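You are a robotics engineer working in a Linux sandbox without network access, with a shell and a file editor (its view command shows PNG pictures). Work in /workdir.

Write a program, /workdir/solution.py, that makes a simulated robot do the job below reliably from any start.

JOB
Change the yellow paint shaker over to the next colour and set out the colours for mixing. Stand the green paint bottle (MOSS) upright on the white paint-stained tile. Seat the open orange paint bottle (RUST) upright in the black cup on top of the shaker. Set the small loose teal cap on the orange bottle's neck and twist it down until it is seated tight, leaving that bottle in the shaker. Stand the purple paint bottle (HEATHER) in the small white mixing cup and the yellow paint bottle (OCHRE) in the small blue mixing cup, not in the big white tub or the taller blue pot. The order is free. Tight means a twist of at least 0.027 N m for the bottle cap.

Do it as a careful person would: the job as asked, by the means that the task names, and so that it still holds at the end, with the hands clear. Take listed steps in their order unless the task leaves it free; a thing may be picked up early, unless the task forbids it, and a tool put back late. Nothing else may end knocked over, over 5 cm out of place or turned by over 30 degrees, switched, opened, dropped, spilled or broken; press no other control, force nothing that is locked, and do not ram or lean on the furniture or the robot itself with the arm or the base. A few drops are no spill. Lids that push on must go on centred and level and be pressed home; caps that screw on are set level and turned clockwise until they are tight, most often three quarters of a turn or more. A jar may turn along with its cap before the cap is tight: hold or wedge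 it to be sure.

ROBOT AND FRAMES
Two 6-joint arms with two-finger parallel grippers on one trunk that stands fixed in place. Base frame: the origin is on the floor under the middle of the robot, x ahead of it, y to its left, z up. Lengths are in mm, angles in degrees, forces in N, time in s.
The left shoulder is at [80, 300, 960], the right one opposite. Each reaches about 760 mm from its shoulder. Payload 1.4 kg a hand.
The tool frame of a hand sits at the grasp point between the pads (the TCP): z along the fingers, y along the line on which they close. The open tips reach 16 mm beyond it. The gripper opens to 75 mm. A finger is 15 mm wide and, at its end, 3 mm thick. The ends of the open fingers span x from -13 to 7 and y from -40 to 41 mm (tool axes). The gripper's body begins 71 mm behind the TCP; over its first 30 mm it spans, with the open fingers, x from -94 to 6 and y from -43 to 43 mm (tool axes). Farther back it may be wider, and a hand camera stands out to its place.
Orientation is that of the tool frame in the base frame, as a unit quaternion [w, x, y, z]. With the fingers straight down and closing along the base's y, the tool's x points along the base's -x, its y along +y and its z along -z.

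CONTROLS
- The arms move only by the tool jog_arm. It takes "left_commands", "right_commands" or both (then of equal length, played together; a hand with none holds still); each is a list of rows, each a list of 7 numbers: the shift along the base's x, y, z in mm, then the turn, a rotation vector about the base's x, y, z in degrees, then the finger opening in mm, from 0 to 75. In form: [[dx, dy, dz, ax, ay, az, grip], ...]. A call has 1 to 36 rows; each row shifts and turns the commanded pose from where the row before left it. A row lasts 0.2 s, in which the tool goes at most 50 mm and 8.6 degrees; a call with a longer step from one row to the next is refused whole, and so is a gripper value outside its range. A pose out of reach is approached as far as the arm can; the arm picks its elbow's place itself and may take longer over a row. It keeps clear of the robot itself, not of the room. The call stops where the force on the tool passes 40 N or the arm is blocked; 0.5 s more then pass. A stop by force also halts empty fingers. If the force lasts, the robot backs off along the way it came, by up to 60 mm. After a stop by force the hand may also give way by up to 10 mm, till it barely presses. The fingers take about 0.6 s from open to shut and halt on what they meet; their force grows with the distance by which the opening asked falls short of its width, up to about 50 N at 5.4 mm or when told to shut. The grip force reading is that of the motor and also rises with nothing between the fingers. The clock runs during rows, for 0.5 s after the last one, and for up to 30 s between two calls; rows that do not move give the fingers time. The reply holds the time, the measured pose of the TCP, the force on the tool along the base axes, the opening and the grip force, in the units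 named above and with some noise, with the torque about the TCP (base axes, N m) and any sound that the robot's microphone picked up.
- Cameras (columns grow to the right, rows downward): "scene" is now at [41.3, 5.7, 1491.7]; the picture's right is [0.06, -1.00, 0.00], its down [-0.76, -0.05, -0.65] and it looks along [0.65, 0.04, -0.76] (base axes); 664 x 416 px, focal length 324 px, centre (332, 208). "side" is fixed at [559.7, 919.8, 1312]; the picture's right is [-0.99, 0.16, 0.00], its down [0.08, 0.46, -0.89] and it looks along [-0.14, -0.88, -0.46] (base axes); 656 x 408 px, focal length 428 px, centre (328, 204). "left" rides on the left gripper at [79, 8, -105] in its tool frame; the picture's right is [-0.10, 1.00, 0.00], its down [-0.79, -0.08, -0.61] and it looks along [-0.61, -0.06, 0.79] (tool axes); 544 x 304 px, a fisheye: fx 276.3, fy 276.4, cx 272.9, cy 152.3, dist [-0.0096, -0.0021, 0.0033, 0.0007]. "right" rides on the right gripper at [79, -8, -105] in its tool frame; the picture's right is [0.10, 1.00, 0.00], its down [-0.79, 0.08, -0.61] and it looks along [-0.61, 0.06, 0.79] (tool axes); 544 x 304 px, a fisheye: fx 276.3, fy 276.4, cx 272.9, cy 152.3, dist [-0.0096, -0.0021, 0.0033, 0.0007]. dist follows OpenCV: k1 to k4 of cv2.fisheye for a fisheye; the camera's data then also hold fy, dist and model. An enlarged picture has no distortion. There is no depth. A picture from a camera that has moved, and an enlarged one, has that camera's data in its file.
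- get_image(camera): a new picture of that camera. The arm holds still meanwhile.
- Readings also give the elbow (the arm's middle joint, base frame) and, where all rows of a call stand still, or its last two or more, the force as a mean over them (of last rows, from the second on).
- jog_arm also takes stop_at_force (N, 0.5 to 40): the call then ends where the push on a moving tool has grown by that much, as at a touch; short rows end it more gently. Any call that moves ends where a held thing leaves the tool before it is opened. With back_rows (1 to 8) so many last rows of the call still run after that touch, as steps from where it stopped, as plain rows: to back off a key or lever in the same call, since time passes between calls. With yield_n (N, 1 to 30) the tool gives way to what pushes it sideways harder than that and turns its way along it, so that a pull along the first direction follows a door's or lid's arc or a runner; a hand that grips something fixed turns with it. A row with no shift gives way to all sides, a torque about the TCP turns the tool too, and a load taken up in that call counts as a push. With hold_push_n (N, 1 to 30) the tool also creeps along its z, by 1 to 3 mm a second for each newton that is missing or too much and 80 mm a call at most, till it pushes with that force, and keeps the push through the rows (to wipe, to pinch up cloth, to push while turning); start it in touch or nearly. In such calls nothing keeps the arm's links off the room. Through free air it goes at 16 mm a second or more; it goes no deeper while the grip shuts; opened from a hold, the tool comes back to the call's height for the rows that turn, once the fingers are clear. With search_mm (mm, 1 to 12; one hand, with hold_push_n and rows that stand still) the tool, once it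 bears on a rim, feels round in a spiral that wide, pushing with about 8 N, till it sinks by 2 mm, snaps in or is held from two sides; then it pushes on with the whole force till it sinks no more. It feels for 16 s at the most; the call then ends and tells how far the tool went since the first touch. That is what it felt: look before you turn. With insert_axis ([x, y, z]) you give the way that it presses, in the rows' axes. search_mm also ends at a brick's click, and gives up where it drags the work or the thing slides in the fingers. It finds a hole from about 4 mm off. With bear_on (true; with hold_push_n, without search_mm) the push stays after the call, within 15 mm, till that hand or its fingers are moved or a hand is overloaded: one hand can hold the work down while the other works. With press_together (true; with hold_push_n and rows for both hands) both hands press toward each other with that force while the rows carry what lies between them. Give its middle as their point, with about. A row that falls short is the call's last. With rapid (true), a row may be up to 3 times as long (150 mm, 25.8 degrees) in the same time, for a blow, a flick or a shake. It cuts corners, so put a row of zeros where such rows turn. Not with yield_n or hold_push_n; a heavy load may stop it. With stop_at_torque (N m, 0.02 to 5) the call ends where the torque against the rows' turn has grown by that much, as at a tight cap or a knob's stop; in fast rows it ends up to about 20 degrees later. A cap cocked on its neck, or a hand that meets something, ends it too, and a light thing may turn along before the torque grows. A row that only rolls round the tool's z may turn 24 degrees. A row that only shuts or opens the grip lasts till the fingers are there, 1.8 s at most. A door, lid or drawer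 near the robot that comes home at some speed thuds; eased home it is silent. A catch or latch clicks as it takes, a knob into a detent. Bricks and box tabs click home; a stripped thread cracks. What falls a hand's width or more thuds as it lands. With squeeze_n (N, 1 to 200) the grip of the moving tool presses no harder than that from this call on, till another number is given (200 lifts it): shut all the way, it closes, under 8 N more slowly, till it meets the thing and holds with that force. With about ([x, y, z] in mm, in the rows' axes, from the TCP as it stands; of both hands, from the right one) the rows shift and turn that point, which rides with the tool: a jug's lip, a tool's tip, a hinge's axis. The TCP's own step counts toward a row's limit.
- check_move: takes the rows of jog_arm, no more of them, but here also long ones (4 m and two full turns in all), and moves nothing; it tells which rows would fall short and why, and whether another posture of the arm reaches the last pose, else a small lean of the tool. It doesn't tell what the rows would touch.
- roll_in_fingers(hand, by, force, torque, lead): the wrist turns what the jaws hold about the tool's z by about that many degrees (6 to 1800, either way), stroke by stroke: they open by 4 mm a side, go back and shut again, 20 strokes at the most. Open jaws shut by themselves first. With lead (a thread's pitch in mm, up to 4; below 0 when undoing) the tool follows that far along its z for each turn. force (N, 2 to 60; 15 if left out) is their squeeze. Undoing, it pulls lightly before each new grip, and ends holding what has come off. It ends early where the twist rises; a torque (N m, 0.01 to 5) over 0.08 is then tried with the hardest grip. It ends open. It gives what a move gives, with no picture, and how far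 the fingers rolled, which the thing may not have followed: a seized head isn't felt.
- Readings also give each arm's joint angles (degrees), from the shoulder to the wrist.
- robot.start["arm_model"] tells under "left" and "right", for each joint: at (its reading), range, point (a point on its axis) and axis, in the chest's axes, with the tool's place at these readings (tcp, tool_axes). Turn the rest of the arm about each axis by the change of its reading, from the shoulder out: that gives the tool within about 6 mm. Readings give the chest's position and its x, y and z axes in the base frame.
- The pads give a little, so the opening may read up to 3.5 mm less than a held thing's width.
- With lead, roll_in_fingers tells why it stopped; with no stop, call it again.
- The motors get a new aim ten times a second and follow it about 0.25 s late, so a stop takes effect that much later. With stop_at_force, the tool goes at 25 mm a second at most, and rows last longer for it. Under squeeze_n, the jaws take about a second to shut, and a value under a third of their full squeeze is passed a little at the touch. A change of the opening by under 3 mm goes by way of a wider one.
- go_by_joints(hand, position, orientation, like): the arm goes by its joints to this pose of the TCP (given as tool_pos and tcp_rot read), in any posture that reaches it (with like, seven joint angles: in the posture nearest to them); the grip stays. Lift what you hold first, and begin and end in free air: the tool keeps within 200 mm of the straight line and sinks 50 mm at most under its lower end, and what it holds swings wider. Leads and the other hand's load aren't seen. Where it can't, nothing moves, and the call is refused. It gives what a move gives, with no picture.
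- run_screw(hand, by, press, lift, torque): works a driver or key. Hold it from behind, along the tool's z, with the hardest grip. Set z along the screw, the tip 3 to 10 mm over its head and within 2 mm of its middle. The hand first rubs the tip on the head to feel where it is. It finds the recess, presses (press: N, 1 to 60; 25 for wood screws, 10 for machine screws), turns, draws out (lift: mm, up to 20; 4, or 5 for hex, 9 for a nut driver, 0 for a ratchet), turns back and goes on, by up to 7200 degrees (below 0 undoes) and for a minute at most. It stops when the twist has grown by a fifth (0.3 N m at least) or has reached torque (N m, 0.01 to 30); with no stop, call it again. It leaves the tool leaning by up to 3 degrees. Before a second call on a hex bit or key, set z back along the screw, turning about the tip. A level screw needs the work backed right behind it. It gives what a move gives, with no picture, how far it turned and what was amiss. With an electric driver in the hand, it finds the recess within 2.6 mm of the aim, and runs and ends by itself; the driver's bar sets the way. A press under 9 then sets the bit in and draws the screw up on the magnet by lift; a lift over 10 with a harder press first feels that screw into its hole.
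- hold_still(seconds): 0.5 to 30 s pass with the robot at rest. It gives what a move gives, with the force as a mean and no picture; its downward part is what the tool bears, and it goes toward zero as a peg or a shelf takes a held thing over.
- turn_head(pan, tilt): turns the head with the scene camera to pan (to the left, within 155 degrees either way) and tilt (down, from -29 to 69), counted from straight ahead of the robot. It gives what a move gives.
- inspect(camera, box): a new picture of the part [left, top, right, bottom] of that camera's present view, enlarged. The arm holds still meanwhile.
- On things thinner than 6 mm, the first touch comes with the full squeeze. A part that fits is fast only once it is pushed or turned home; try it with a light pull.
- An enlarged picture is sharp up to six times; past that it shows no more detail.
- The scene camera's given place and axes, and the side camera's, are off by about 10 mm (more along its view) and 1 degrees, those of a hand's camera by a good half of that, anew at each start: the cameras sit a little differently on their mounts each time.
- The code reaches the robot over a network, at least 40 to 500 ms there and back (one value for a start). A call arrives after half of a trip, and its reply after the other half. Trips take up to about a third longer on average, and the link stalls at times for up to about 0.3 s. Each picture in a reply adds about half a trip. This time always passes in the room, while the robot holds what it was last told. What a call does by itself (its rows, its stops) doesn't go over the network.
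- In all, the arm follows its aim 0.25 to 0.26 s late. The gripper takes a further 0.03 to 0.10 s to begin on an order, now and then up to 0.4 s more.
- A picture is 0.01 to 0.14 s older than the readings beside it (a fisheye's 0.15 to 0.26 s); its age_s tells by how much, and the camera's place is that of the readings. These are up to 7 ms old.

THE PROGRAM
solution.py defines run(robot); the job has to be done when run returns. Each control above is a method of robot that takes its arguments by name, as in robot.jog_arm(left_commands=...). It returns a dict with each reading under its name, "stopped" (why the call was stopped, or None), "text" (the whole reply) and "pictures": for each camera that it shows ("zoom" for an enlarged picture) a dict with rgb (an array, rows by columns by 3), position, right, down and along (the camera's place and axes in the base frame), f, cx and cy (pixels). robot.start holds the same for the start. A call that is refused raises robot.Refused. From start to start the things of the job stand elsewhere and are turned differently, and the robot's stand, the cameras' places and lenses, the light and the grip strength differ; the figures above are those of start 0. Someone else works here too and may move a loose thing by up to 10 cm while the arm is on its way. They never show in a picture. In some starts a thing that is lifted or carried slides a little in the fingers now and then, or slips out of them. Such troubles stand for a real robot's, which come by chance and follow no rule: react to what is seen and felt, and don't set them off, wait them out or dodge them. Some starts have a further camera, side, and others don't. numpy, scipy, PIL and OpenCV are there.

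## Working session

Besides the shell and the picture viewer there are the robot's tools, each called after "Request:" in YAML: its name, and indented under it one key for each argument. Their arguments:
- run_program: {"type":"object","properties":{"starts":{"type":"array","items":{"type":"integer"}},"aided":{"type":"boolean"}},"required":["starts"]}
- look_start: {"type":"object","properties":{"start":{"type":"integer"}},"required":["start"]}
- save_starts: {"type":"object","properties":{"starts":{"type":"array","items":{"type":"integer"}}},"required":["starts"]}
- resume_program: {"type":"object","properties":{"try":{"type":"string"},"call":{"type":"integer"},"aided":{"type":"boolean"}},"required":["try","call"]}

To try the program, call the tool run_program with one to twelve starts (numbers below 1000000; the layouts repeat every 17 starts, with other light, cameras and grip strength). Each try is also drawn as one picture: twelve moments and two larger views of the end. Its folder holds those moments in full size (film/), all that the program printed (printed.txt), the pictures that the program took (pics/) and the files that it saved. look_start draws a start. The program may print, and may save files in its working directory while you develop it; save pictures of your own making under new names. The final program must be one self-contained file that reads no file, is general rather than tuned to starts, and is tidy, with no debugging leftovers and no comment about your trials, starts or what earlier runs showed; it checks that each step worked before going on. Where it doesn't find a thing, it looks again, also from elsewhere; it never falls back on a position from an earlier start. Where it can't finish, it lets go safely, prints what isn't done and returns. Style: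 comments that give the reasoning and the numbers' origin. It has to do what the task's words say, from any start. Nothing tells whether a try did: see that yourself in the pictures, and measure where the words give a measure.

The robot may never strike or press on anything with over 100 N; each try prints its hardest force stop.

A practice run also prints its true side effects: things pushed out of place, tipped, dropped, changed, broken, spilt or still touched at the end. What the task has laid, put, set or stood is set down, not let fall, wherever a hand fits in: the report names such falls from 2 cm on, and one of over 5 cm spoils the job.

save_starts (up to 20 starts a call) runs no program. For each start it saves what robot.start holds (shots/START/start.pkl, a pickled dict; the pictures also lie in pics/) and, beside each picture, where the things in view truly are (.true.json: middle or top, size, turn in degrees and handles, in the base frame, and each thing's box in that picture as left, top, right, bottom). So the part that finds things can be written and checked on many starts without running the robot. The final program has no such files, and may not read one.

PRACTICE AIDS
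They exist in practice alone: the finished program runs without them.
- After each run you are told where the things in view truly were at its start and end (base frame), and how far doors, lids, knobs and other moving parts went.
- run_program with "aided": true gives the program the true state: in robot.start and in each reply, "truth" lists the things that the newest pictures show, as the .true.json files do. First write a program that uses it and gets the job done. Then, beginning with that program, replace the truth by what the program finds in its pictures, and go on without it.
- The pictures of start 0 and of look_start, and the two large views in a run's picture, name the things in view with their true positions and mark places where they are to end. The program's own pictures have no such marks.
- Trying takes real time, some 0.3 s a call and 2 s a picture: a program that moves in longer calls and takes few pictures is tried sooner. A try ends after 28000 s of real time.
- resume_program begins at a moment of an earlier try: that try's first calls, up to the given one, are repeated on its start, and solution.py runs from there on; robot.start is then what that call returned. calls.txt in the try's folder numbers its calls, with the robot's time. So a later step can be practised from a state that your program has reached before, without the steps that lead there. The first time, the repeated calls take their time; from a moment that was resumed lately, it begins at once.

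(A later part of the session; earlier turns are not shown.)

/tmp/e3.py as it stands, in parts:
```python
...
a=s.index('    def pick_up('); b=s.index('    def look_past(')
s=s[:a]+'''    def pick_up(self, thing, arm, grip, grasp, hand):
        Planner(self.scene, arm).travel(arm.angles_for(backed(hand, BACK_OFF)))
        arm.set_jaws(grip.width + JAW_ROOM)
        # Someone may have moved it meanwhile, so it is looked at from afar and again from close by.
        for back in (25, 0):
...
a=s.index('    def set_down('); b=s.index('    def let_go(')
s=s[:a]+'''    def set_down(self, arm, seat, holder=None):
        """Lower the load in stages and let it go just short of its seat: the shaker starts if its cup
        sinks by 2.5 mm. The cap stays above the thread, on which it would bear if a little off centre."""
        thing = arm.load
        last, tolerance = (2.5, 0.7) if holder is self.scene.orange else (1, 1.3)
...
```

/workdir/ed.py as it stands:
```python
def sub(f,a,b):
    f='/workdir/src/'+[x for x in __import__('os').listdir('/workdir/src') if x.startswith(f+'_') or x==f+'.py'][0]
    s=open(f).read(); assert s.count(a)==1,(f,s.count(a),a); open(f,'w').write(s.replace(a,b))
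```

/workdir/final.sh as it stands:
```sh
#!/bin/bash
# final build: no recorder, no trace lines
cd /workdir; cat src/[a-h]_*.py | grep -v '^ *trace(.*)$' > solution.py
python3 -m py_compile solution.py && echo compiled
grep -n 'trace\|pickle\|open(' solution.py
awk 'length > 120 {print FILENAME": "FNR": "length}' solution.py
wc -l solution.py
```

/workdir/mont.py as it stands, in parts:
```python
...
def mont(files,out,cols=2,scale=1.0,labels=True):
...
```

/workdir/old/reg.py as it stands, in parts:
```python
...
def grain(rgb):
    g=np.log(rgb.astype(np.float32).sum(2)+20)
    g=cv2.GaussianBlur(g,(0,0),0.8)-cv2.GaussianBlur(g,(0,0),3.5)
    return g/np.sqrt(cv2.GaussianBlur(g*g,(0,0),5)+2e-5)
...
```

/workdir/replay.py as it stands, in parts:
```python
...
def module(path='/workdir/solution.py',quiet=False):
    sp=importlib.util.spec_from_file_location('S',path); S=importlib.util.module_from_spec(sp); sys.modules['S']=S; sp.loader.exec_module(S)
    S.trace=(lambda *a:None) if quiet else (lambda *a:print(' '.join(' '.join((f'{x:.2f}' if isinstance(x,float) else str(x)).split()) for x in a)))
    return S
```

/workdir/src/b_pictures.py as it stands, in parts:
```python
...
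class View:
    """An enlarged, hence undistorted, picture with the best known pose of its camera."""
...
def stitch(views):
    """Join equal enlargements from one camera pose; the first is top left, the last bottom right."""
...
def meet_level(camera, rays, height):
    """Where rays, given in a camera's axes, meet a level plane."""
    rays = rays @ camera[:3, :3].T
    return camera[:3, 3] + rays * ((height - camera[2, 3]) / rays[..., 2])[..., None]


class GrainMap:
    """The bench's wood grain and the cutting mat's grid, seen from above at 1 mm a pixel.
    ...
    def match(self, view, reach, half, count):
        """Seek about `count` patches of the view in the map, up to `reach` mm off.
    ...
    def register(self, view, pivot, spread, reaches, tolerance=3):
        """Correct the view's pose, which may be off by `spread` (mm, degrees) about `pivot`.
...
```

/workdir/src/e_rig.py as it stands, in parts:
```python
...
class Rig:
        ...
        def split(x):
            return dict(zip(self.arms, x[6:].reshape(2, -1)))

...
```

```bash
cd /workdir && cat src/b_pictures.py; cat pic.py
```

```text
# ---------------------------------------------------------------- pictures

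def told_pose(picture):
    """The camera's pose as the robot reports it."""
    axes = np.array([picture["right"], picture["down"], picture["along"]]).T
    return make_pose(picture["position"], Rotation.from_matrix(axes).as_matrix())


# Each colour's log(red / green) + i log(green / blue) once the wood is balanced, from
# washed out by gloss to full: read off the things in head and hand pictures.
COLOURS = {"teal": (-0.13 + 0.02j, -0.46 - 0.08j), "blue": (-0.1 - 0.08j, -0.42 - 0.29j),
           "green": (-0.02 + 0.35j, -0.12 + 0.6j), "orange": (0.5 + 0.48j, 0.69 + 0.74j),
           "purple": (0.33 - 0.15j, 0.41 - 0.43j), "yellow": (0.3 + 0.62j, 0.37 + 0.93j),
           "white": (0.02 + 0j, 0.14 + 0.17j), "wood": (0.21 + 0.28j, 0.27 + 0.37j),
           "mat": (0.6 - 0.3j, 0.9 - 0.48j)}
COLOUR_NAMES = [*COLOURS, "black"]


class View:
    """An enlarged, hence undistorted, picture with the best known pose of its camera."""

    def __init__(self, picture, camera):
        self.camera, self.rgb, self.f = camera, picture["rgb"], picture["f"]
        self.centre = np.array([picture["cx"], picture["cy"]]) - 0.5
        self.pose = self.told = told_pose(picture)
        self.gain = np.ones(3)
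        self.screens = []  # the robot's own parts as they stood, each a (Solid, pose)

    @property
    def eye(self):
        return self.pose[:3, 3]

    @cached_property
    def tones(self):
        """Log colours, in which a shadow shifts all three alike; the offset tames dark noise."""
        return np.log(cv2.GaussianBlur((self.rgb * self.gain).astype(np.float32), (0, 0), 0.7) + 12)

    @cached_property
    def colours(self):
        """Each pixel's nearest colour; dull ones under half as bright as the wood are black."""
        red, green, blue = cv2.split(self.tones)
        hue = red - green + 1j * (green - blue)
        nearest = np.argmin([abs(hue - pale - np.clip(((hue - pale) / (full - pale)).real, 0, 1) * (full - pale))
                             for pale, full in COLOURS.values()], axis=0)
        dull = np.isin(nearest, [COLOUR_NAMES.index("white"), COLOUR_NAMES.index("wood")])
        return np.where(dull & (green < np.log(72)), COLOUR_NAMES.index("black"), nearest).astype(np.uint8)

    def colours_at(self, pixels):
        u, v = np.moveaxis(np.clip(pixels + 0.5, 0, np.array(self.rgb.shape[1::-1]) - 1).astype(int), -1, 0)
        return self.colours[v, u]

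    def shows(self, points, screens=()):
        """Which points lie in the picture with no part of the robot, nor a further screen, before them."""
        return self.contains(self.project(points), 3) & ~screened(points, self.eye, [*self.screens, *screens])

    def project(self, points):
        local = seen_from(self.pose, points)
        return self.centre + self.f * local[..., :2] / np.maximum(local[..., 2:], 1.0)

    def rays(self, pixels):
        """Directions in the camera's own axes."""
        flat = (np.asarray(pixels, float) - self.centre) / self.f
        return np.concatenate([flat, np.ones_like(flat[..., :1])], -1)

    def contains(self, pixels, border=1):
        size = np.array(self.rgb.shape[1::-1])
        return ((pixels >= border) & (pixels <= size - 1 - border)).all(-1)


def screened(points, eye, screens):
    """Which points one of the screens, each a body and its pose, hides from the eye."""
    hidden = np.zeros(points.shape[:-1], bool)
    for body, pose in screens:
        local, local_eye = seen_from(pose, points), seen_from(pose, eye)
        near = np.linalg.norm(np.cross(body.middle - local, unit(local_eye - local)), axis=-1) < body.size
        if near.any():
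            hidden[near] |= body.hides(local[near], local_eye)
    return hidden


def stitch(views):
    """Join equal enlargements from one camera pose; the first is top left, the last bottom right."""
    whole = views[0]
    size = (whole.centre - views[-1].centre + whole.rgb.shape[1::-1]).astype(int)
    rgb = np.zeros((size[1], size[0], 3), np.uint8)
    for view in views:
        cv2.warpAffine(view.rgb, np.c_[np.eye(2), whole.centre - view.centre], size, rgb,
                       cv2.INTER_LINEAR, cv2.BORDER_TRANSPARENT)
    whole.rgb = rgb
    return whole


def meet_level(camera, rays, height):
    """Where rays, given in a camera's axes, meet a level plane."""
    rays = rays @ camera[:3, :3].T
    return camera[:3, 3] + rays * ((height - camera[2, 3]) / rays[..., 2])[..., None]


class GrainMap:
    """The bench's wood grain and the cutting mat's grid, seen from above at 1 mm a pixel.

    A hand camera's picture laid over this map tells where the hand truly is,
    which the motors' readings do only to a centimetre and several degrees.
    """

    CORNER, SIZE = np.array([200, -700]), (800, 1450)  # what the arms reach, and their cameras see beyond
    MAT_THICKNESS = 2.0  # from the mat's parallax against the wood

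    def __init__(self, view):
        cells = np.moveaxis(np.indices(self.SIZE), 0, -1) + self.CORNER
        self.points = np.dstack([cells, np.full(self.SIZE, BENCH)])
        self.camera = view.pose
        seen, *layers = self.from_above(view)
        self.grain, self.wood, self.mat = (layer * seen for layer in layers)

    def from_above(self, view):
        """A view laid flat on the bench: where it shows anything, its grain, its wood and its mat."""
        pixels = view.project(self.points).astype(np.float32)
        rgb = cv2.remap(cv2.GaussianBlur(view.rgb, (0, 0), 0.6), pixels, None, cv2.INTER_LINEAR)
        # A band-pass of the log brightness, scaled to equal contrast, ignores shadows.
        grain = np.log(rgb.sum(2, dtype=np.float32) + 20)
        grain = cv2.GaussianBlur(grain, (0, 0), 0.8) - cv2.GaussianBlur(grain, (0, 0), 3.5)
        grain /= np.sqrt(cv2.GaussianBlur(grain * grain, (0, 0), 5) + 2e-5)
        # Tan and pink, in ranges wide enough for a camera whose colour cast is not yet known.
        hue, saturation, value = cv2.split(cv2.cvtColor(cv2.blur(rgb, (3, 3)), cv2.COLOR_RGB2HSV))
        wood = (hue > 5) & (hue < 24) & (saturation > 45) & (saturation < 165) & (value > 65)
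        mat = (hue > 150) & (hue < 176) & (saturation > 100) & (value > 80)
        return view.contains(pixels, 7), grain, wood, mat

    def match(self, view, reach, half, count):
        """Seek about `count` patches of the view in the map, up to `reach` mm off.

        Returns for each its ray in the view, its true place and a 2 x 2 weight:
        grain fixes a patch far better across its lines than along them.
        """
        seen, grain, wood, mat = self.from_above(view)
        pixel_length = ((self.points - view.eye) ** 2).sum(2) / (view.eye[2] - BENCH) / view.f
        usable = seen & (wood | mat) & (self.wood | self.mat) & (pixel_length < 3)  # coarser pixels blur the grain
        usable = cv2.blur(usable.astype(np.float32), (2 * half + 1,) * 2) > 0.97
        wide = half + reach
        usable[:wide] = usable[-wide:] = usable[:, :wide] = usable[:, -wide:] = False
        stride = max(6, int(np.sqrt(usable.sum() / count)))
        cells, found, weights = [], [], []
        for i, j in np.argwhere(usable[::stride, ::stride]) * stride:
            score = cv2.matchTemplate(self.grain[i - wide:i + wide + 1, j - wide:j + wide + 1],
                                      grain[i - half:i + half + 1, j - half:j + half + 1],
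                                      cv2.TM_CCOEFF_NORMED)
            a, b = np.unravel_index(score.argmax(), score.shape)
            if score[a, b] < 0.35 or min(a, b) == 0 or max(a, b) == 2 * reach:
                continue
            # A paraboloid through the nine best scores gives the peak between pixels, and its sharpness.
            s = score[a - 1:a + 2, b - 1:b + 2].astype(float)
            skew = (s[0, 2] + s[2, 0] - s[0, 0] - s[2, 2]) / 4
            bend = np.array([[2 * s[1, 1] - s[0, 1] - s[2, 1], skew],
                             [skew, 2 * s[1, 1] - s[1, 0] - s[1, 2]]])
            if np.linalg.det(bend) < 1e-5:
                continue
            peak = np.linalg.solve(bend, [(s[2, 1] - s[0, 1]) / 2, (s[1, 2] - s[1, 0]) / 2])
            cell = (i + a - reach, j + b - reach)
            cells.append(self.points[i, j])
            found.append([*(self.CORNER + cell + peak), BENCH, self.mat[cell]])
            # 0.15 is the scatter that is left when a picture's pose is fitted freely.
            weights.append(np.linalg.cholesky(bend / (1.03 - s[1, 1])).T / 0.15)
        if len(found) < 15:
            return None
        found = np.array(found)
        map_rays = transform(np.linalg.inv(self.camera), found[:, :3])
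        places = meet_level(self.camera, map_rays, BENCH + self.MAT_THICKNESS * found[:, 3])
        return view.rays(view.project(cells)), places, np.array(weights)

    def register(self, view, pivot, spread, reaches, tolerance=3):
        """Correct the view's pose, which may be off by `spread` (mm, degrees) about `pivot`.

        Returns the matches that agree within `tolerance` standard deviations, or None, with the pose as it was.
        """
        before = view.pose

        def camera(x):
            return shifted(turned_about(before, pivot, x[3:]), x[:3])

        for reach in reaches:
            matches = self.match(view, reach, 18 if reach > 5 else 12, 150)
            if matches is None:
                break
            if reach > 10:  # a wide search also finds look-alikes of a patch
                guess = meet_level(view.pose, matches[0], BENCH)[:, :2]
                _, agree = cv2.findHomography(guess, matches[1][:, :2].copy(), cv2.RANSAC, 3.0)
                if agree is None or agree.sum() < 15:
                    break
                matches = [m[agree.ravel() > 0] for m in matches]
            x, _ = solve(lambda x: grain_misfit(camera(x), *matches).ravel(), np.repeat(spread, 3), 6)
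            view.pose = camera(x)
        else:
            agree = np.abs(grain_misfit(view.pose, *matches)).max(1) < tolerance
            if agree.sum() >= 20 and agree.mean() > 0.6:
                return [m[agree] for m in matches]
        view.pose = before
        return None


def grain_misfit(camera, rays, places, weights):
    miss = meet_level(camera, rays, places[:, 2]) - places
    return np.einsum("nij,nj->ni", weights, miss[:, :2])

import sys,replay,mont,cv2
run=sys.argv[1]; cols=int(sys.argv[2]); sc=float(sys.argv[3]); st,rec=replay.load(run); ims=[]
for a in sys.argv[4:]:
    lo,*hi=map(int,a.split('-'))
    for i in range(lo,(hi[0] if hi else lo)+1):
        if i>len(rec): break
        c,k,r=rec[i-1]
        if c=='inspect':
            im=cv2.imread(r['pictures']['zoom']['file']); s=416/im.shape[0]; im=cv2.resize(im,None,fx=min(s,664/im.shape[1]),fy=min(s,664/im.shape[1]),interpolation=cv2.INTER_AREA); im=(255*(im/255)**0.75).astype('uint8'); cv2.putText(im,f"{i} {k['camera']}",(5,22),0,0.8,(0,255,0),2); ims.append(im)
mont.mont(ims,'/workdir/v/a.png',cols,sc); print(len(ims))
```

```bash
cd /workdir && cat mont.py replay.py t_cal.py | head -120; cat runs/027_start20001/pics/018_zoom.json; python3 - <<'E'
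import cv2,glob,mont
ims=[]
for s in (20001,20003):
    fs=sorted(glob.glob(f'runs/027_start{s}/pics/*zoom.png'))
    for f in [fs[0],fs[2],fs[6],fs[9],fs[10],fs[11],fs[13],fs[15]]:
        im=cv2.imread(f); print(f,im.shape); ims.append(cv2.resize(im,(664,416)))
mont.mont(ims,'v/a.png',4,0.7)
E
```

```text
import sys,cv2,numpy as np
def mont(files,out,cols=2,scale=1.0,labels=True):
    ims=[cv2.imread(f) if isinstance(f,str) else f for f in files]
    ims=[cv2.resize(i,None,fx=scale,fy=scale,interpolation=cv2.INTER_AREA if scale<1 else cv2.INTER_CUBIC) for i in ims]
    h=max(i.shape[0] for i in ims); w=max(i.shape[1] for i in ims)
    rows=-(-len(ims)//cols); M=np.zeros((rows*h,cols*w,3),np.uint8)
    for k,i in enumerate(ims):
        y,x=k//cols*h,k%cols*w
        M[y:y+i.shape[0],x:x+i.shape[1]]=i
        if labels and isinstance(files[k],str): cv2.putText(M,files[k].split('/')[-1][:-4],(x+3,y+12),0,0.45,(0,255,0),1)
    cv2.imwrite(out,M)
if __name__=='__main__':
    mont(sys.argv[3:],'/workdir/v/a.png',int(sys.argv[1]),float(sys.argv[2]))
import pickle,cv2,glob,importlib.util,sys,os,numpy as np
class Done(BaseException): pass
def load(run):
    start,rec=pickle.load(open(f'/workdir/runs/{run}/rec.pkl','rb'))
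    files=iter(sorted(glob.glob(f'/workdir/runs/{run}/pics/*_zoom.png'),key=lambda f:int(f.split('/')[-1].split('_')[0])))
    for c,k,r in rec:
        if isinstance(r,dict) and 'zoom' in r['pictures'] and 'file' not in r['pictures']['zoom']: r['pictures']['zoom']['file']=next(files,None)
    return start,rec
def withpic(run,i,r):
    for n,p in r['pictures'].items():
        if 'rgb' not in p: p['rgb']=cv2.imread(p['file'])[...,::-1].copy()
    return r
class Replay:
    class Refused(Exception): pass
    def __init__(s,run,stop=10**9): s.run=run; s.start,s.rec=load(run); s.i=0; s.replay=True; s.stop=stop
    def __getattr__(s,name):
        def f(**k):
            if s.i>=min(len(s.rec),s.stop): raise Done()
            c,_,r=s.rec[s.i]
            if c!=name: print('replay diverged at',s.i,c,name); raise Done()
            s.i+=1
            if isinstance(r,str): raise s.Refused(r)
            return withpic(s.run,s.i-1,r)
        return f
def module(path='/workdir/solution.py',quiet=False):
    sp=importlib.util.spec_from_file_location('S',path); S=importlib.util.module_from_spec(sp); sys.modules['S']=S; sp.loader.exec_module(S)
    S.trace=(lambda *a:None) if quiet else (lambda *a:print(' '.join(' '.join((f'{x:.2f}' if isinstance(x,float) else str(x)).split()) for x in a)))
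    return S
import replay,pickle,numpy as np,sys
S=replay.module(quiet=True)
out={}
for s in (1,3,5,9,14,16):
    R=replay.Replay(f'006_start{s}'); keep={}
    fe=S.Rig.fit_errors
    def cap(self,shots,tips): keep['shots']=list(shots); keep['tips']=tips; keep['map']=self.map; keep['rig']=self; fe(self,shots,tips)
    hv=S.Rig.hand_view
    def hand_view(self,arm):
        v=self.hand_picture(arm,self.WIDE_BOX)
        m=keep['map'].register(v,v.eye,(20,5),(50,8,3))
        print(s,arm.side,None if m is None else len(m[0]),arm.pose[:3,3].round())
        if m: keep['shots'].append((arm,arm.angles+arm.slack,v.pose,m))
    S.Rig.fit_errors=cap
    rig=S.Rig(R); rig.clear_the_view(); rig.calibrate()
    n0=len(keep['shots'])
    # walk through the remaining record by hand
    while R.i<len(R.rec):
        c,k,r=R.rec[R.i]
        if c=='inspect': hand_view(rig,getattr(rig,k['camera']))
        else: rig.call(c,**k)
    S.Rig.fit_errors=fe
    out[s]=dict(start={k:v for k,v in R.start.items()},head=keep['map'].camera,n0=n0,shots=[(a.side,q,p,m) for a,q,p,m in keep['shots']],tips={a.side:t for a,t in keep['tips'].items()})
pickle.dump(out,open('cal006.pkl','wb'))
{"position": [335.6, 353.5, 1088.7], "right": [-0.0755, 0.9971, 0.0065], "down": [0.7396, 0.0517, 0.671], "along": [0.6688, 0.0555, -0.7414], "f": 361.5, "cx": 273.7, "cy": 272.3, "age_s": 0.182}runs/027_start20001/pics/006_zoom.png (416, 664, 3)
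runs/027_start20001/pics/008_zoom.png (416, 664, 3)
runs/027_start20001/pics/013_zoom.png (416, 664, 3)
runs/027_start20001/pics/018_zoom.png (544, 544, 3)
runs/027_start20001/pics/020_zoom.png (544, 544, 3)
runs/027_start20001/pics/023_zoom.png (544, 544, 3)
runs/027_start20001/pics/028_zoom.png (544, 544, 3)
runs/027_start20001/pics/034_zoom.png (544, 544, 3)
runs/027_start20003/pics/006_zoom.png (416, 664, 3)
runs/027_start20003/pics/008_zoom.png (416, 664, 3)
runs/027_start20003/pics/012_zoom.png (416, 664, 3)
runs/027_start20003/pics/017_zoom.png (544, 544, 3)
runs/027_start20003/pics/019_zoom.png (544, 544, 3)
runs/027_start20003/pics/022_zoom.png (544, 544, 3)
runs/027_start20003/pics/027_zoom.png (544, 544, 3)
runs/027_start20003/pics/032_zoom.png (544, 544, 3)
```

View /workdir/v/a.png

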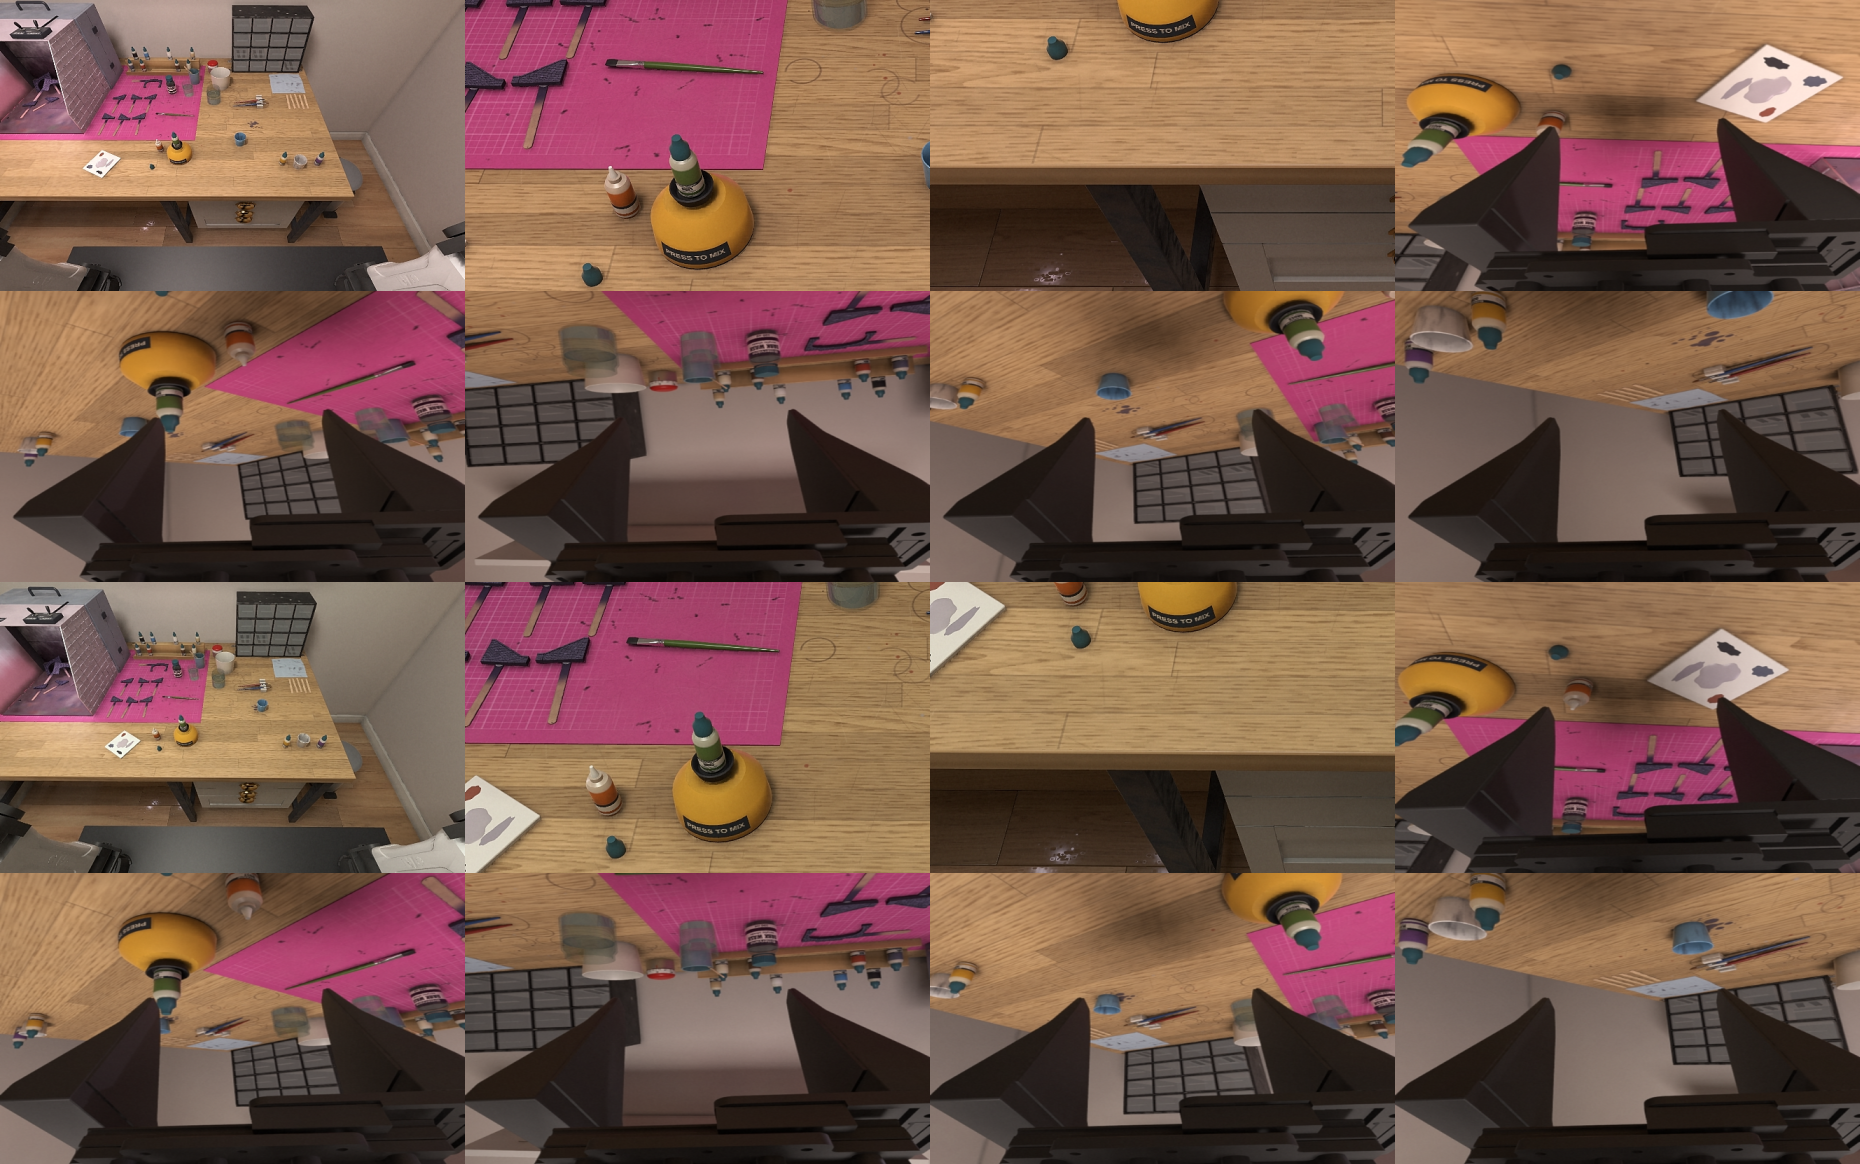

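```bash
cd /workdir && sed -n 1,130p src/d_arm.py; grep -n "def solve" -A22 src/a_geometry.py; ls runs/027_start20001; nproc
```

```text
# ---------------------------------------------------------------- arms

class Arm:
    """One arm: its kinematics as read and as they truly are, and its motion."""

    JOINTS = [0, 1, 3, 4, 5, 6]  # the readings' third joint is a dummy
    # Measured by laying hand pictures over the grain map: the gears' play to
    # either side, and the wrist's sag when the hand sticks out level.
    PLAY = np.array([0.15, 0.04, 0.01, 0.02, 0.05, 0.03])
    WRIST_SAG = 0.6
    # Measured by moving single joints: how far each comes to rest behind its aim.
    TRAIL = np.array([0.22, 0.6, 0.36, 0.4, 0.28, 0.28])
    # How far the six joint zeros, the camera's mount and the shoulder's mount may be off.
    ERROR_SPREAD = np.r_[2, 1, 0.4, 2.5, 2.5, 2.5, 6, 6, 8, 0.5, 0.5, 0.5, 1, 1.5, 2, 0.3, 1, 0.1]

    # The hand's parts in tool axes, carved from its outlines in head pictures. A finger
    # is a wedge, given from its inner face outward.
    TIP = 16
    FINGER = np.vstack([grid([6.5, -6.5], [0, 3], [TIP]), (6.5, 27, -48), grid([-94], [0, 27], [-52]),
                        grid([6.5, -94], [0, 27], [-68])])
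    FINGERS = {1: Solid(FINGER), -1: Solid(FINGER * [1, -1, 1])}
    HAND = [Solid.box((-94, 6), (-43, 43), (-108, -62)), Solid.box((-76, -12), (-32, 32), (-200, -108)),
            Solid.box((-14, 70), (-14, 14), (-130, -114)), Solid.box((68, 103), (-24, 24), (-138, -104))]
    WRIST, FOREARM = Solid.box((-40, 40), (-40, 40), (-35, 110)), Solid.box((-260, 35), (-40, 40), (-70, 35))

    def __init__(self, rig, side):
        self.rig, self.side = rig, side
        self.outward = 1 if side == "left" else -1
        start = rig.robot.start
        model = start["arm_model"][side]
        at, self.limits, points, axes = (np.array(model[k], float)[self.JOINTS]
                                         for k in ("at", "range", "point", "axis"))
        # The links, each in its own axes; with all of them level the tool points down.
        points = np.vstack([points, model["tcp"]]) + start["chest position"]
        points[4] = points[5] = points[5] + axes[5] * ((points[4] - points[5]) @ axes[5])
        self.shoulder = points[0]
        self.links = [r.T @ (b - a) for r, a, b in zip(self.link_axes(at), points, points[1:])]
        self.mount = np.linalg.inv(self.read_pose(at)) @ told_pose(start["pictures"][side])
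        self.error, self.doubt = 0 * self.ERROR_SPREAD, np.diag(self.ERROR_SPREAD ** 2)
        self.angles, self.learnt_at, self.slack = at, at, np.zeros(6)
        self.note(start)
        self.aim, self.opening = self.angles.copy(), 75.0
        self.twist_stop = False  # whether the last move ended on a torque that was asked for
        self.load = self.grasp = None  # the thing held, and its pose in the tool frame

    # -- kinematics

    def link_axes(self, q):
        """The arm swings about the vertical, has three parallel hinges, and then leans and rolls its hand."""
        def about(axis, angle):
            return turn(np.multiply.outer(angle, np.eye(3)[axis]))

        q = np.moveaxis(np.asarray(q), -1, 0)
        swing = about(2, -self.outward * q[0])
        wrist = swing @ about(1, q[1] + q[2] + q[3] - 180)
        lean = wrist @ about(0, self.outward * (q[4] - 90))
        return [swing, swing @ about(1, q[1]), swing @ about(1, q[1] + q[2] - 90), wrist, lean,
                lean @ about(2, self.outward * q[5]) @ hand_axes(0, 0)]

    def link_poses(self, q):
        """Each link's axes at its far end; the last is the tool."""
        place, poses = self.shoulder, []
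        for axes, link in zip(self.link_axes(q), self.links):
            place = place + axes @ link
            poses.append(make_pose(place, axes))
        return poses

    def read_pose(self, q):
        """The tool pose that the robot would report at these joint angles."""
        return self.link_poses(q)[-1]

    def read_angles(self, pose):
        """The inverse of read_pose with the elbow up; NaN out of reach."""
        axes = pose[..., :3, :3]
        wrist = pose[..., :3, 3] - axes @ self.links[5] - self.shoulder
        swing = np.degrees(np.arctan2(wrist[..., 1], wrist[..., 0]))
        m = turn(np.multiply.outer(-swing, UP)) @ axes @ hand_axes(0, 0)
        pitch = np.arctan2(m[..., 0, 2], m[..., 2, 2])
        lean, roll = -np.arcsin(m[..., 1, 2]), np.arctan2(m[..., 1, 0], m[..., 1, 1])
        # In the arm's plane a vector is z + i x, so that a joint multiplies by exp(i angle).
        base, upper, fore, short = (link[2] + 1j * link[0] for link in self.links[:4])
        span = wrist[..., 2] + 1j * np.hypot(wrist[..., 0], wrist[..., 1]) - base - short * np.exp(1j * pitch)
        cosine = (abs(span) ** 2 - abs(upper) ** 2 - abs(fore) ** 2) / (2 * abs(upper * fore))
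        elbow = np.arccos(np.where(abs(cosine) <= 1, cosine, np.nan)) - np.angle(fore / upper)
        with np.errstate(invalid="ignore"):
            lift = np.angle(span / (upper + fore * np.exp(1j * elbow)))
        lift, elbow, pitch, lean, roll = np.degrees([lift, elbow, pitch, lean, roll])
        return np.stack([-self.outward * swing, lift, elbow + 90, pitch - lift - elbow + 90,
                         self.outward * lean + 90, self.outward * roll], -1)

    def sag(self, q):
        """The two wrist joints give under the hand's weight."""
        sag = np.zeros_like(q)
        pitch, lean = np.radians(180 - q[..., 1:4].sum(-1)), np.radians(q[..., 4] - 90)
        sag[..., 3] = self.WRIST_SAG * np.sin(pitch)
        sag[..., 4] = -self.WRIST_SAG * np.sin(lean) * np.cos(pitch)
        return sag

    def stand(self, error):
        """How the shoulder's mount displaces the whole arm."""
        return make_pose(self.shoulder) @ nudge(error[12:]) @ make_pose(-self.shoulder)

    def modelled_pose(self, q, error):
        return self.stand(error) @ self.read_pose(q + error[:6] + self.sag(q))

    def camera_mount(self, error):
        return shifted(turned_about(self.mount, self.mount[:3, 3], error[9:12]), error[6:9])

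    def pose_at(self, q):
        return self.modelled_pose(q, self.error)

    @property
    def pose(self):
        """Where the tool truly is."""
        return self.pose_at(self.angles + self.slack)

    @property
    def load_pose(self):
        return self.pose @ self.grasp

    def camera_pose(self, error):
        return self.modelled_pose(self.angles + self.slack, error) @ self.camera_mount(error)

    def sees_end_on(self, grasp):
        """Whether the hand's camera looks within 20 degrees along a thing held so, and could not see it slide."""
        return abs(unit(self.TIP * UP - self.mount[:3, 3]) @ grasp[:3, 2]) > np.cos(np.radians(20))

    def learn(self, point, seen, noise):
        """A Kalman step on the errors: the hand's camera puts at `seen` what truly is at `point`."""
108:def solve(residuals, spread, rounds=4, outlier=2.5):
109-    """Robust Gauss-Newton for parameters that are a priori 0 +- spread.
110-
111-    The residuals come in standard deviations; those beyond `outlier` lose
112-    their weight. Returns the parameters and their covariance.
113-    """
114-    spread = np.asarray(spread, float)
115-    y, eye = np.zeros(len(spread)), np.eye(len(spread))
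116-    for k in range(rounds):
117-        r = residuals(y * spread)
118-        jacobian = np.array([residuals((y + 1e-4 * e) * spread) - r for e in eye]).T / 1e-4
119-        scale = max(outlier, 3 * np.median(np.abs(r))) if k < rounds - 1 else outlier
120-        weighted = jacobian.T / (1 + (r / scale) ** 2)
121-        normal = weighted @ jacobian + eye
122-        y -= np.linalg.solve(normal, weighted @ r + y)
123-    return y * spread, np.linalg.inv(normal) * np.outer(spread, spread)
124-
calls.txt
film
film.png
pics
printed.txt
solution.py
2
```

```bash
cd /workdir && grep -h "calibration shots" runs/*/notes.txt | awk '{print $5,$6}' | sort | uniq -c; grep -H "] head " runs/0[12]*/notes.txt | sed 's/tips.*//; s/runs.//; s/.notes.txt//' | awk '{k=$1; sub(/^[0-9]*_/,"",k); sub(/:.*/,"",k); if(!(k in s)){s[k]=1; print}}' | cut -c1-120 | head -70
```

```text
      1 left 5
     10 left 6
      8 left 7
     77 left 8
      4 right 5
      5 right 6
     13 right 7
     74 right 8
010_start0:[47 74s] head [-1.35 9.87 9.65 -0.11 0.22 -0.51] rms 0.82 
013_start9:[45 78s] head [ -6.44 -13.39 4.49 -1.08 0.12 1.21] rms 0.94 
014_start1:[47 80s] head [ -7.73 -2.4 -10.88 -0.4 -0.96 -0.77] rms 1.04 
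014_start2:[47 74s] head [ 8.08 -0.17 7.4 0.78 0.8 1.5 ] rms 0.93 
014_start3:[51 83s] head [-3.02 -1.59 20.45 0.18 -0.76 -1.64] rms 1.13 
014_start4:[47 81s] head [ -0.96 2.44 -12.28 -0.3 -0.18 -0.57] rms 1.10 
014_start5:[45 80s] head [-2.7 -8.81 3.11 0.01 -0.47 -0.49] rms 1.06 
014_start6:[47 75s] head [ 11.88 1.4 -17.57 -0.29 0.9 1. ] rms 1.00 
015_start10:[45 75s] head [ -6.52 6.36 -15.35 0.19 -0.45 -1.11] rms 0.98 
015_start7:[45 77s] head [6.6 4.23 5.71 0.62 0.03 1.73] rms 1.02 
015_start8:[47 84s] head [10.92 6.59 -8.93 -0.39 0.3 0.39] rms 0.91 
016_start11:[45 86s] head [ 7.99 -4.35 16.43 0.91 -0.13 -0.4 ] rms 2.33 
016_start12:[45 83s] head [ -2.34 6.62 -17.56 -0.51 -0.17 -0.47] rms 1.01 
016_start13:[51 99s] head [ 1.08 10.34 3.04 -0.54 0.65 0.1 ] rms 0.95 
016_start14:[47 89s] head [ 6.87 12.11 -10.7 0.44 -0.59 -0.26] rms 0.92 
016_start15:[47 96s] head [ 3.96 14.24 -17.23 -0.73 -1.3 -0.24] rms 0.87 
016_start16:[47 89s] head [-2.38 -2.13 1.87 0.34 1.03 1.45] rms 0.99 
017_start20:[47 98s] head [ 1.77 -8.16 -5.05 0.35 -1. -1.43] rms 1.07 
017_start21:[47 81s] head [ -2.26 10.95 -25.82 0.01 -1.39 0.06] rms 0.95 
017_start22:[45 90s] head [ 4.13 2.74 -9.67 0.09 -0.9 -2.42] rms 1.10 
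017_start23:[47 92s] head [ 2.45 9.9 -1.31 0.22 0.49 -0.36] rms 0.93 
017_start24:[47 90s] head [-12.35 9.75 -7.52 0.08 0.52 1.13] rms 1.20 
017_start25:[47 96s] head [ 3.74 -6.81 -13.46 -0.1 -0.9 0.75] rms 1.00 
017_start26:[45 108s] head [-2.84 -5.17 18.09 -0.3 0.65 -0.05] rms 1.11 
017_start27:[47 86s] head [-1.23 -3.68 9.28 -0.28 0.57 -1.04] rms 0.95 
017_start28:[45 87s] head [-3.55 -4.33 -7.63 -0.45 -1.32 -1.38] rms 0.88 
017_start29:[47 89s] head [ 5.3 6.57 2.6 -0.53 0.23 -0.35] rms 1.01 
018_start30:[47 92s] head [-6.64 9.77 -3.28 0.87 0.98 1.13] rms 0.97 
018_start31:[45 102s] head [ 6.8 5.26 0.57 1.32 0.41 -0.23] rms 0.90 
019_start32:[47 80s] head [ -0.56 4.39 -14.5 -0.11 -0.73 -0.5 ] rms 1.06 
019_start33:[47 90s] head [ 4.44 -4.79 6.72 0.85 1.13 2.03] rms 1.05 
019_start34:[51 93s] head [ 5.47 7.37 13.78 -0.92 -0.3 -0.33] rms 2.23 
019_start35:[51 81s] head [ 1.54 7.98 0.56 -0.35 -1.55 -1.26] rms 2.13 
019_start36:[47 87s] head [1.34 8.66 7.78 0.12 1.11 0.03] rms 0.97 
019_start37:[51 109s] head [-6.61 -6.11 13.22 -0.15 -1.2 -1.85] rms 0.94 
019_start38:[47 82s] head [ 8.4 5.69 -13.93 0.41 0.3 -0.62] rms 2.15 
019_start39:[47 92s] head [ -1.92 7.26 -13.75 0.18 -0.07 -1.6 ] rms 1.00 
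020_start40:[45 94s] head [ 0.69 9.77 -14.9 0.19 0.21 0.61] rms 0.95 
020_start41:[47 84s] head [4.78 4.65 1.2 0.37 1.3 0.65] rms 1.51 
020_start42:[47 84s] head [ 1.93 3.61 -1.2 0.57 -0.39 0.84] rms 0.96 
020_start43:[45 82s] head [ 7. -4.62 5.68 -0.65 -0.24 0.34] rms 0.95 
020_start44:[47 83s] head [ 2.29 -0.93 -7.18 0.85 -0.83 -0.57] rms 1.03 
022_start1003:[51 90s] head [ 6.72 -2.46 -11.6 -0.92 -1.06 -1.78] rms 0.94 
022_start2021:[47 90s] head [ 4.81 -2.48 -15. 0.05 -0.55 -0.99] rms 1.17 
022_start3039:[45 82s] head [-5.55 8.09 -6.93 -0.23 -0.13 1.35] rms 0.96 
022_start4057:[47 100s] head [-0.78 -4.8 16.68 0.74 -0.36 -1.05] rms 0.97 
022_start5075:[45 82s] head [ -4.58 -10.53 22.42 0.52 0.73 0.14] rms 1.08 
022_start6093:[51 89s] head [ 7.46 5.34 -7.16 -0.02 1.28 0.67] rms 1.03 
022_start7111:[45 89s] head [ 1.77 4.87 19.74 0.27 -0.97 -1.22] rms 0.99 
022_start8129:[45 84s] head [ 1.55 -5.52 21.13 0.5 -0.68 -0.06] rms 2.13 
023_start9001:[47 91s] head [ 6.81 -3.14 34.47 -0.05 0.6 -0.32] rms 0.95 
023_start9002:[45 80s] head [-0.76 -1. -0.6 -0.14 -0.23 0.45] rms 1.02 
023_start9003:[45 88s] head [ 6.09 9.99 -3.3 0.76 -2.23 -0.98] rms 1.00 
023_start9004:[47 96s] head [-8.03 -4.78 4.96 0.07 -0.98 -0.77] rms 0.95 
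023_start9005:[47 91s] head [-0.69 -1.76 10.47 0.05 -0.23 0.58] rms 1.01 
023_start9006:[47 80s] head [ 3.63 5.76 -3.45 -0.17 0.63 0.33] rms 0.93 
023_start9007:[45 98s] head [-7.03 11.69 -9.2 0.79 0.37 -0.93] rms 1.01 
026_start9011:[47 81s] head [ 8.13 5.3 -1.69 -0.5 -0.96 -1.39] rms 0.93 
026_start9012:[47 81s] head [-11.45 8.1 -2.79 0.04 0.76 0.16] rms 1.04 
026_start9013:[47 84s] head [-1.54 -9.55 4.57 0.2 -1.34 -1.85] rms 0.89 
026_start9014:[47 83s] head [ 4.22 11.79 -7.9 -0.2 0.49 0.35] rms 1.00 
026_start9015:[51 82s] head [ 8.11 4.33 -20.6 -0.36 -1.93 -1.04] rms 1.06 
026_start9016:[47 80s] head [ 7.44 13.96 -3.88 -0.33 0.52 0.74] rms 0.91 
```

```bash
cd /workdir && cat > t_reg.py <<'E'
import sys,glob,json,cv2,numpy as np,replay
np.set_printoptions(precision=1,suppress=True,linewidth=200)
S=replay.module(quiet=True)
def pic(f):
    p=json.load(open(f[:-3]+'json')); p['rgb']=cv2.imread(f)[...,::-1].copy(); return p
def load(run):
    fs=sorted(glob.glob(f'runs/{run}/pics/*_zoom.png'),key=lambda f:int(f.split('/')[-1].split('_')[0]))[:40]
    ps=[pic(f) for f in fs]
    n=next(i for i,p in enumerate(ps) if p['rgb'].shape[0]==544)
    survey=S.stitch([S.View(p,'scene') for p in ps[1:n]])
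    hands=[]
    for p in ps[n:n+16]:
        if p['rgb'].shape[0]!=544: break
        hands.append(S.View(p,'hand'))
    return survey,hands
if __name__=='__main__':
  for run in sys.argv[1:]:
    survey,hands=load(run); M=S.GrainMap(survey); print(run,'wood',M.wood.mean().round(2),'mat',M.mat.mean().round(2))
    for v in hands:
        out=[]
        for reach in (50,90):
            v.pose=v.told
            m=M.match(v,reach,18,150)
            if m is None: out.append(f'{reach}: none'); continue
            g=S.meet_level(v.pose,m[0],S.BENCH)[:,:2]
            _,a=cv2.findHomography(g,m[1][:,:2].copy(),cv2.RANSAC,3.0); a=a.ravel()>0
            d=(m[1][:,:2]-g)[a]
            r=M.register(v,v.eye,(20,5),(reach,8,3),10)
            out.append(f'{reach}: n {len(g)} in {a.sum()} d {d.min(0)} {d.max(0)} -> {None if r is None else len(r[0])}')
        print('  ',' | '.join(out))
E
python3 t_reg.py 027_start20001 027_start20003
```

```text
027_start20001 wood 0.58 mat 0.12
   50: n 131 in 9 d [ 24.1 -26.4] [49.  13.8] -> None | 90: n 156 in 114 d [51.  -4.7] [88.6 39.1] -> 121
   50: n 113 in 71 d [43.2  4.3] [49.4 18.2] -> 118 | 90: n 155 in 119 d [43.2 -0.6] [85.8 21.9] -> 118
   50: n 115 in 12 d [-21.5 -32.9] [41.6 27.2] -> None | 90: n 151 in 16 d [ 69.9 -41.7] [87.9 32.8] -> None
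   50: n 131 in 9 d [-28.6  -3.1] [46.5 48.8] -> None | 90: n 148 in 56 d [58.1  6. ] [89.5 32.5] -> 141
   50: n 131 in 7 d [-34.9  -4.2] [31.  39.6] -> None | 90: n 154 in 61 d [ 50.  -22.6] [85.6  5.3] -> 157
   50: n 139 in 97 d [ 39.9 -11.4] [49.3  7.4] -> 132 | 90: n 153 in 128 d [ 39.9 -18.7] [72.5  7.4] -> 135
   50: n 127 in 8 d [ 10.1 -49.3] [ 30.2 -26.7] -> None | 90: n 144 in 8 d [-5.7 40.9] [85.1 74.5] -> None
   50: n 122 in 7 d [-45.1 -20. ] [-22.5  41.9] -> None | 90: n 148 in 49 d [ 50.4 -15.7] [86.4 11.5] -> 148
027_start20003 wood 0.56 mat 0.12
   50: n 123 in 9 d [-47.1 -31.5] [42.9 31.5] -> None | 90: n 174 in 166 d [ 51.1 -11.1] [84.6 10.3] -> 109
   50: n 87 in 8 d [-27.5 -15.6] [41.5 41.1] -> None | 90: n 155 in 149 d [ 49.  -19.2] [79.2  1.6] -> 114
   50: n 163 in 12 d [-32.2 -44.3] [33.2  0.7] -> None | 90: n 172 in 76 d [ 74.7 -29.8] [88.8  5.3] -> 179
   50: n 112 in 9 d [-24.1 -22.8] [40.  42.5] -> None | 90: n 156 in 124 d [ 51.2 -12.3] [88.2  2. ] -> 148
   50: n 118 in 8 d [-49.3 -37.5] [19.8 28.9] -> None | 90: n 154 in 149 d [ 48.7 -29.8] [76.9 -4.7] -> 150
   50: n 133 in 106 d [ 40.1 -18.1] [ 49.2 -12.7] -> 142 | 90: n 154 in 146 d [ 40.1 -20.3] [ 56.9 -12.6] -> 142
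   50: n 129 in 14 d [ 16.8 -39.2] [48.9  6.3] -> None | 90: n 169 in 163 d [ 44.  -32.8] [ 63.5 -15.8] -> 163
   50: n 128 in 41 d [ 44.7 -21.9] [ 49.4 -16.1] -> 155 | 90: n 160 in 158 d [ 44.7 -30.7] [ 68.2 -13.3] -> 154
```

```bash
cd /workdir && python3 - <<'E'
from ed import sub
sub('b','''        wide = half + reach
        usable[:wide] = usable[-wide:] = usable[:, :wide] = usable[:, -wide:] = False
''','''        usable[:half] = usable[-half:] = usable[:, :half] = usable[:, -half:] = False
        known, wide = np.pad(self.grain, reach), half + 2 * reach
''')
sub('b','''            score = cv2.matchTemplate(self.grain[i - wide:i + wide + 1, j - wide:j + wide + 1],
''','''            score = cv2.matchTemplate(known[i - half:i + wide + 1, j - half:j + wide + 1],
''')
E
grep -n "self.mat\[cell\]" src/b_pictures.py; ./final.sh; cat > t_reg2.py <<'E'
from t_reg import *
import time
runs={}
for d in sorted(glob.glob('runs/0[12]*')):
    r=d.split('/')[1]
    if int(r[:3])>=14 and int(r[:3]) not in (24,25): runs.setdefault(r[4:],r)
runs=list(runs.values())[int(sys.argv[1])::2]
cv2.setNumThreads(1)
for run in runs:
    try: survey,hands=load(run)
    except Exception as e: print(run,e); continue
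    M=S.GrainMap(survey); out=[]; t=time.time()
    for v in [hands[i] for i in (0,2,6,8,10,14) if i<len(hands)]:
        try: r=M.register(v,v.eye,(20,5),(150,8,3),10)
        except IndexError: out.append('IDX'); continue
        if r is None: out.append('  -'); continue
        d=np.abs(r[1][:,:2]-S.meet_level(v.told,r[0],S.BENCH)[:,:2]).max(1); out.append(f'{np.median(d):3.0f}')
    print(run,' '.join(out),f'{time.time()-t:.0f}s',flush=True)
E
(OMP_NUM_THREADS=1 python3 t_reg2.py 0 > v/r0.txt & OMP_NUM_THREADS=1 python3 t_reg2.py 1 > v/r1.txt; wait); sort v/r0.txt v/r1.txt | sed 's/^0.._start//' | paste - - | column -t -s$'\t'
```

```text
162:            found.append([*(self.CORNER + cell + peak), BENCH, self.mat[cell]])
compiled
1978 solution.pybash: column: command not found
```

```bash
cd /workdir && sort v/r0.txt v/r1.txt | sed 's/^0.._start//' | paste - - -
```

```text
1  19  54  40  24  45  30 4s	2  30  44  34  27  55   - 4s	3  14  25  32  18   -  30 4s
4  22   -   -  20  49  23 3s	5  36   -   -  30  15  15 3s	6  20  29  30  30   -   - 4s
10  18  55   -  15  16   9 3s	7  17  30  19  23  64  52 4s	8  24  28  29  21  12  24 4s
11  31  26  21  15   -  40 4s	12  22  15   3  20  39  37 4s	13  19  15   6   9  27  38 4s
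14  22  68   -  25   -   - 3s	15  11  16  25  48  66  37 4s	16   8  20  24  16  48  46 4s
20  24  60   -  14  26  25 4s	21  40   -   -  13  28  40 3s	22  19  49   -  14  14  14 4s
23  10  18  19  41  58   - 4s	24  39  33  27  27  52  57 4s	25  27  22  11  22  32  40 4s
26  23  30  20  10  12   6 4s	27  23  58  60  20  21  24 4s	28  21  22  15  39   -  52 4s
29  32  35  20  10  13  20 4s	30  30  69  51  28   -   - 3s	31  41  96  72  41  67  57 4s
32   2  23  29  16  20   9 4s	33  15   7  14  19  64  60 4s	34  15  15  25  30  48  33 4s
35  12  34  25  30  45  38 4s	36  24  14  12  14  33  31 4s	37  16  27  37  12  15  10 4s
38  21  79   -  22  27  12 3s	39 IDX   -   -  11  23  13 3s	40  16   8   7  23  44  33 4s
41   7  21  25  40  70  44 4s	42  18  22  11  19  26  28 4s	43  20  36  32  18  19   5 4s
44  26  67   -  22  25  26 3s	45   9  23  15  48   -  47 3s	46  10  24  18  12  16  13 4s
47  33  38  19  19   -   - 3s	48  11  39  36  23  15  16 4s	49  29  26  15  31  71  45 4s
50  34  53  32  15  15  12 4s	51  26  56  38  14  28  32 4s	52  35  73  54   4  15  15 3s
1003  11 IDX  27  22  22  21 3s	2021  14  51  40  20  13  14 4s	3039  18  22   9  10  31   - 3s
4057  10   5  12   8  25  23 4s	5075  14   7  12  11  15  24 4s	6093   6  13  22  26  56  28 3s
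7111  25  78   -  37  21  16 3s	8129  37  71  49  15  41  32 4s	9001  27  17   6  12  15  13 3s
9002  17  36  34  28  30   7 3s	9003  27  60  44  23  26  25 3s	9004  12  18  20  37   -  42 3s
9005  13  14   7  14  22  30 3s	9006   9  37  35  23 IDX   - 3s	9007   7  37  33  40   -   - 3s
9011  10  22  28  17  34  32 4s	9012   8   8  10   7  35  31 3s	9013  21  47   -   9  38  28 3s
9014  33   -   -  22  22  16 3s	9015  29   -   -  28  20  24 3s	9016  21  25  25  16  24   - 3s
20000  17  14   7  13  18  19 3s	20001  60   -   - 1s	20002   9  36  36  12  15  14 4s
20003  58  78  54 2s	20004  17  18  14  24  29  25 3s	20005  22  44  45  33   -   - 3s
20006  15  53  53  32  60  41 3s	20007  17  44  37  24  14  13 3s	
```

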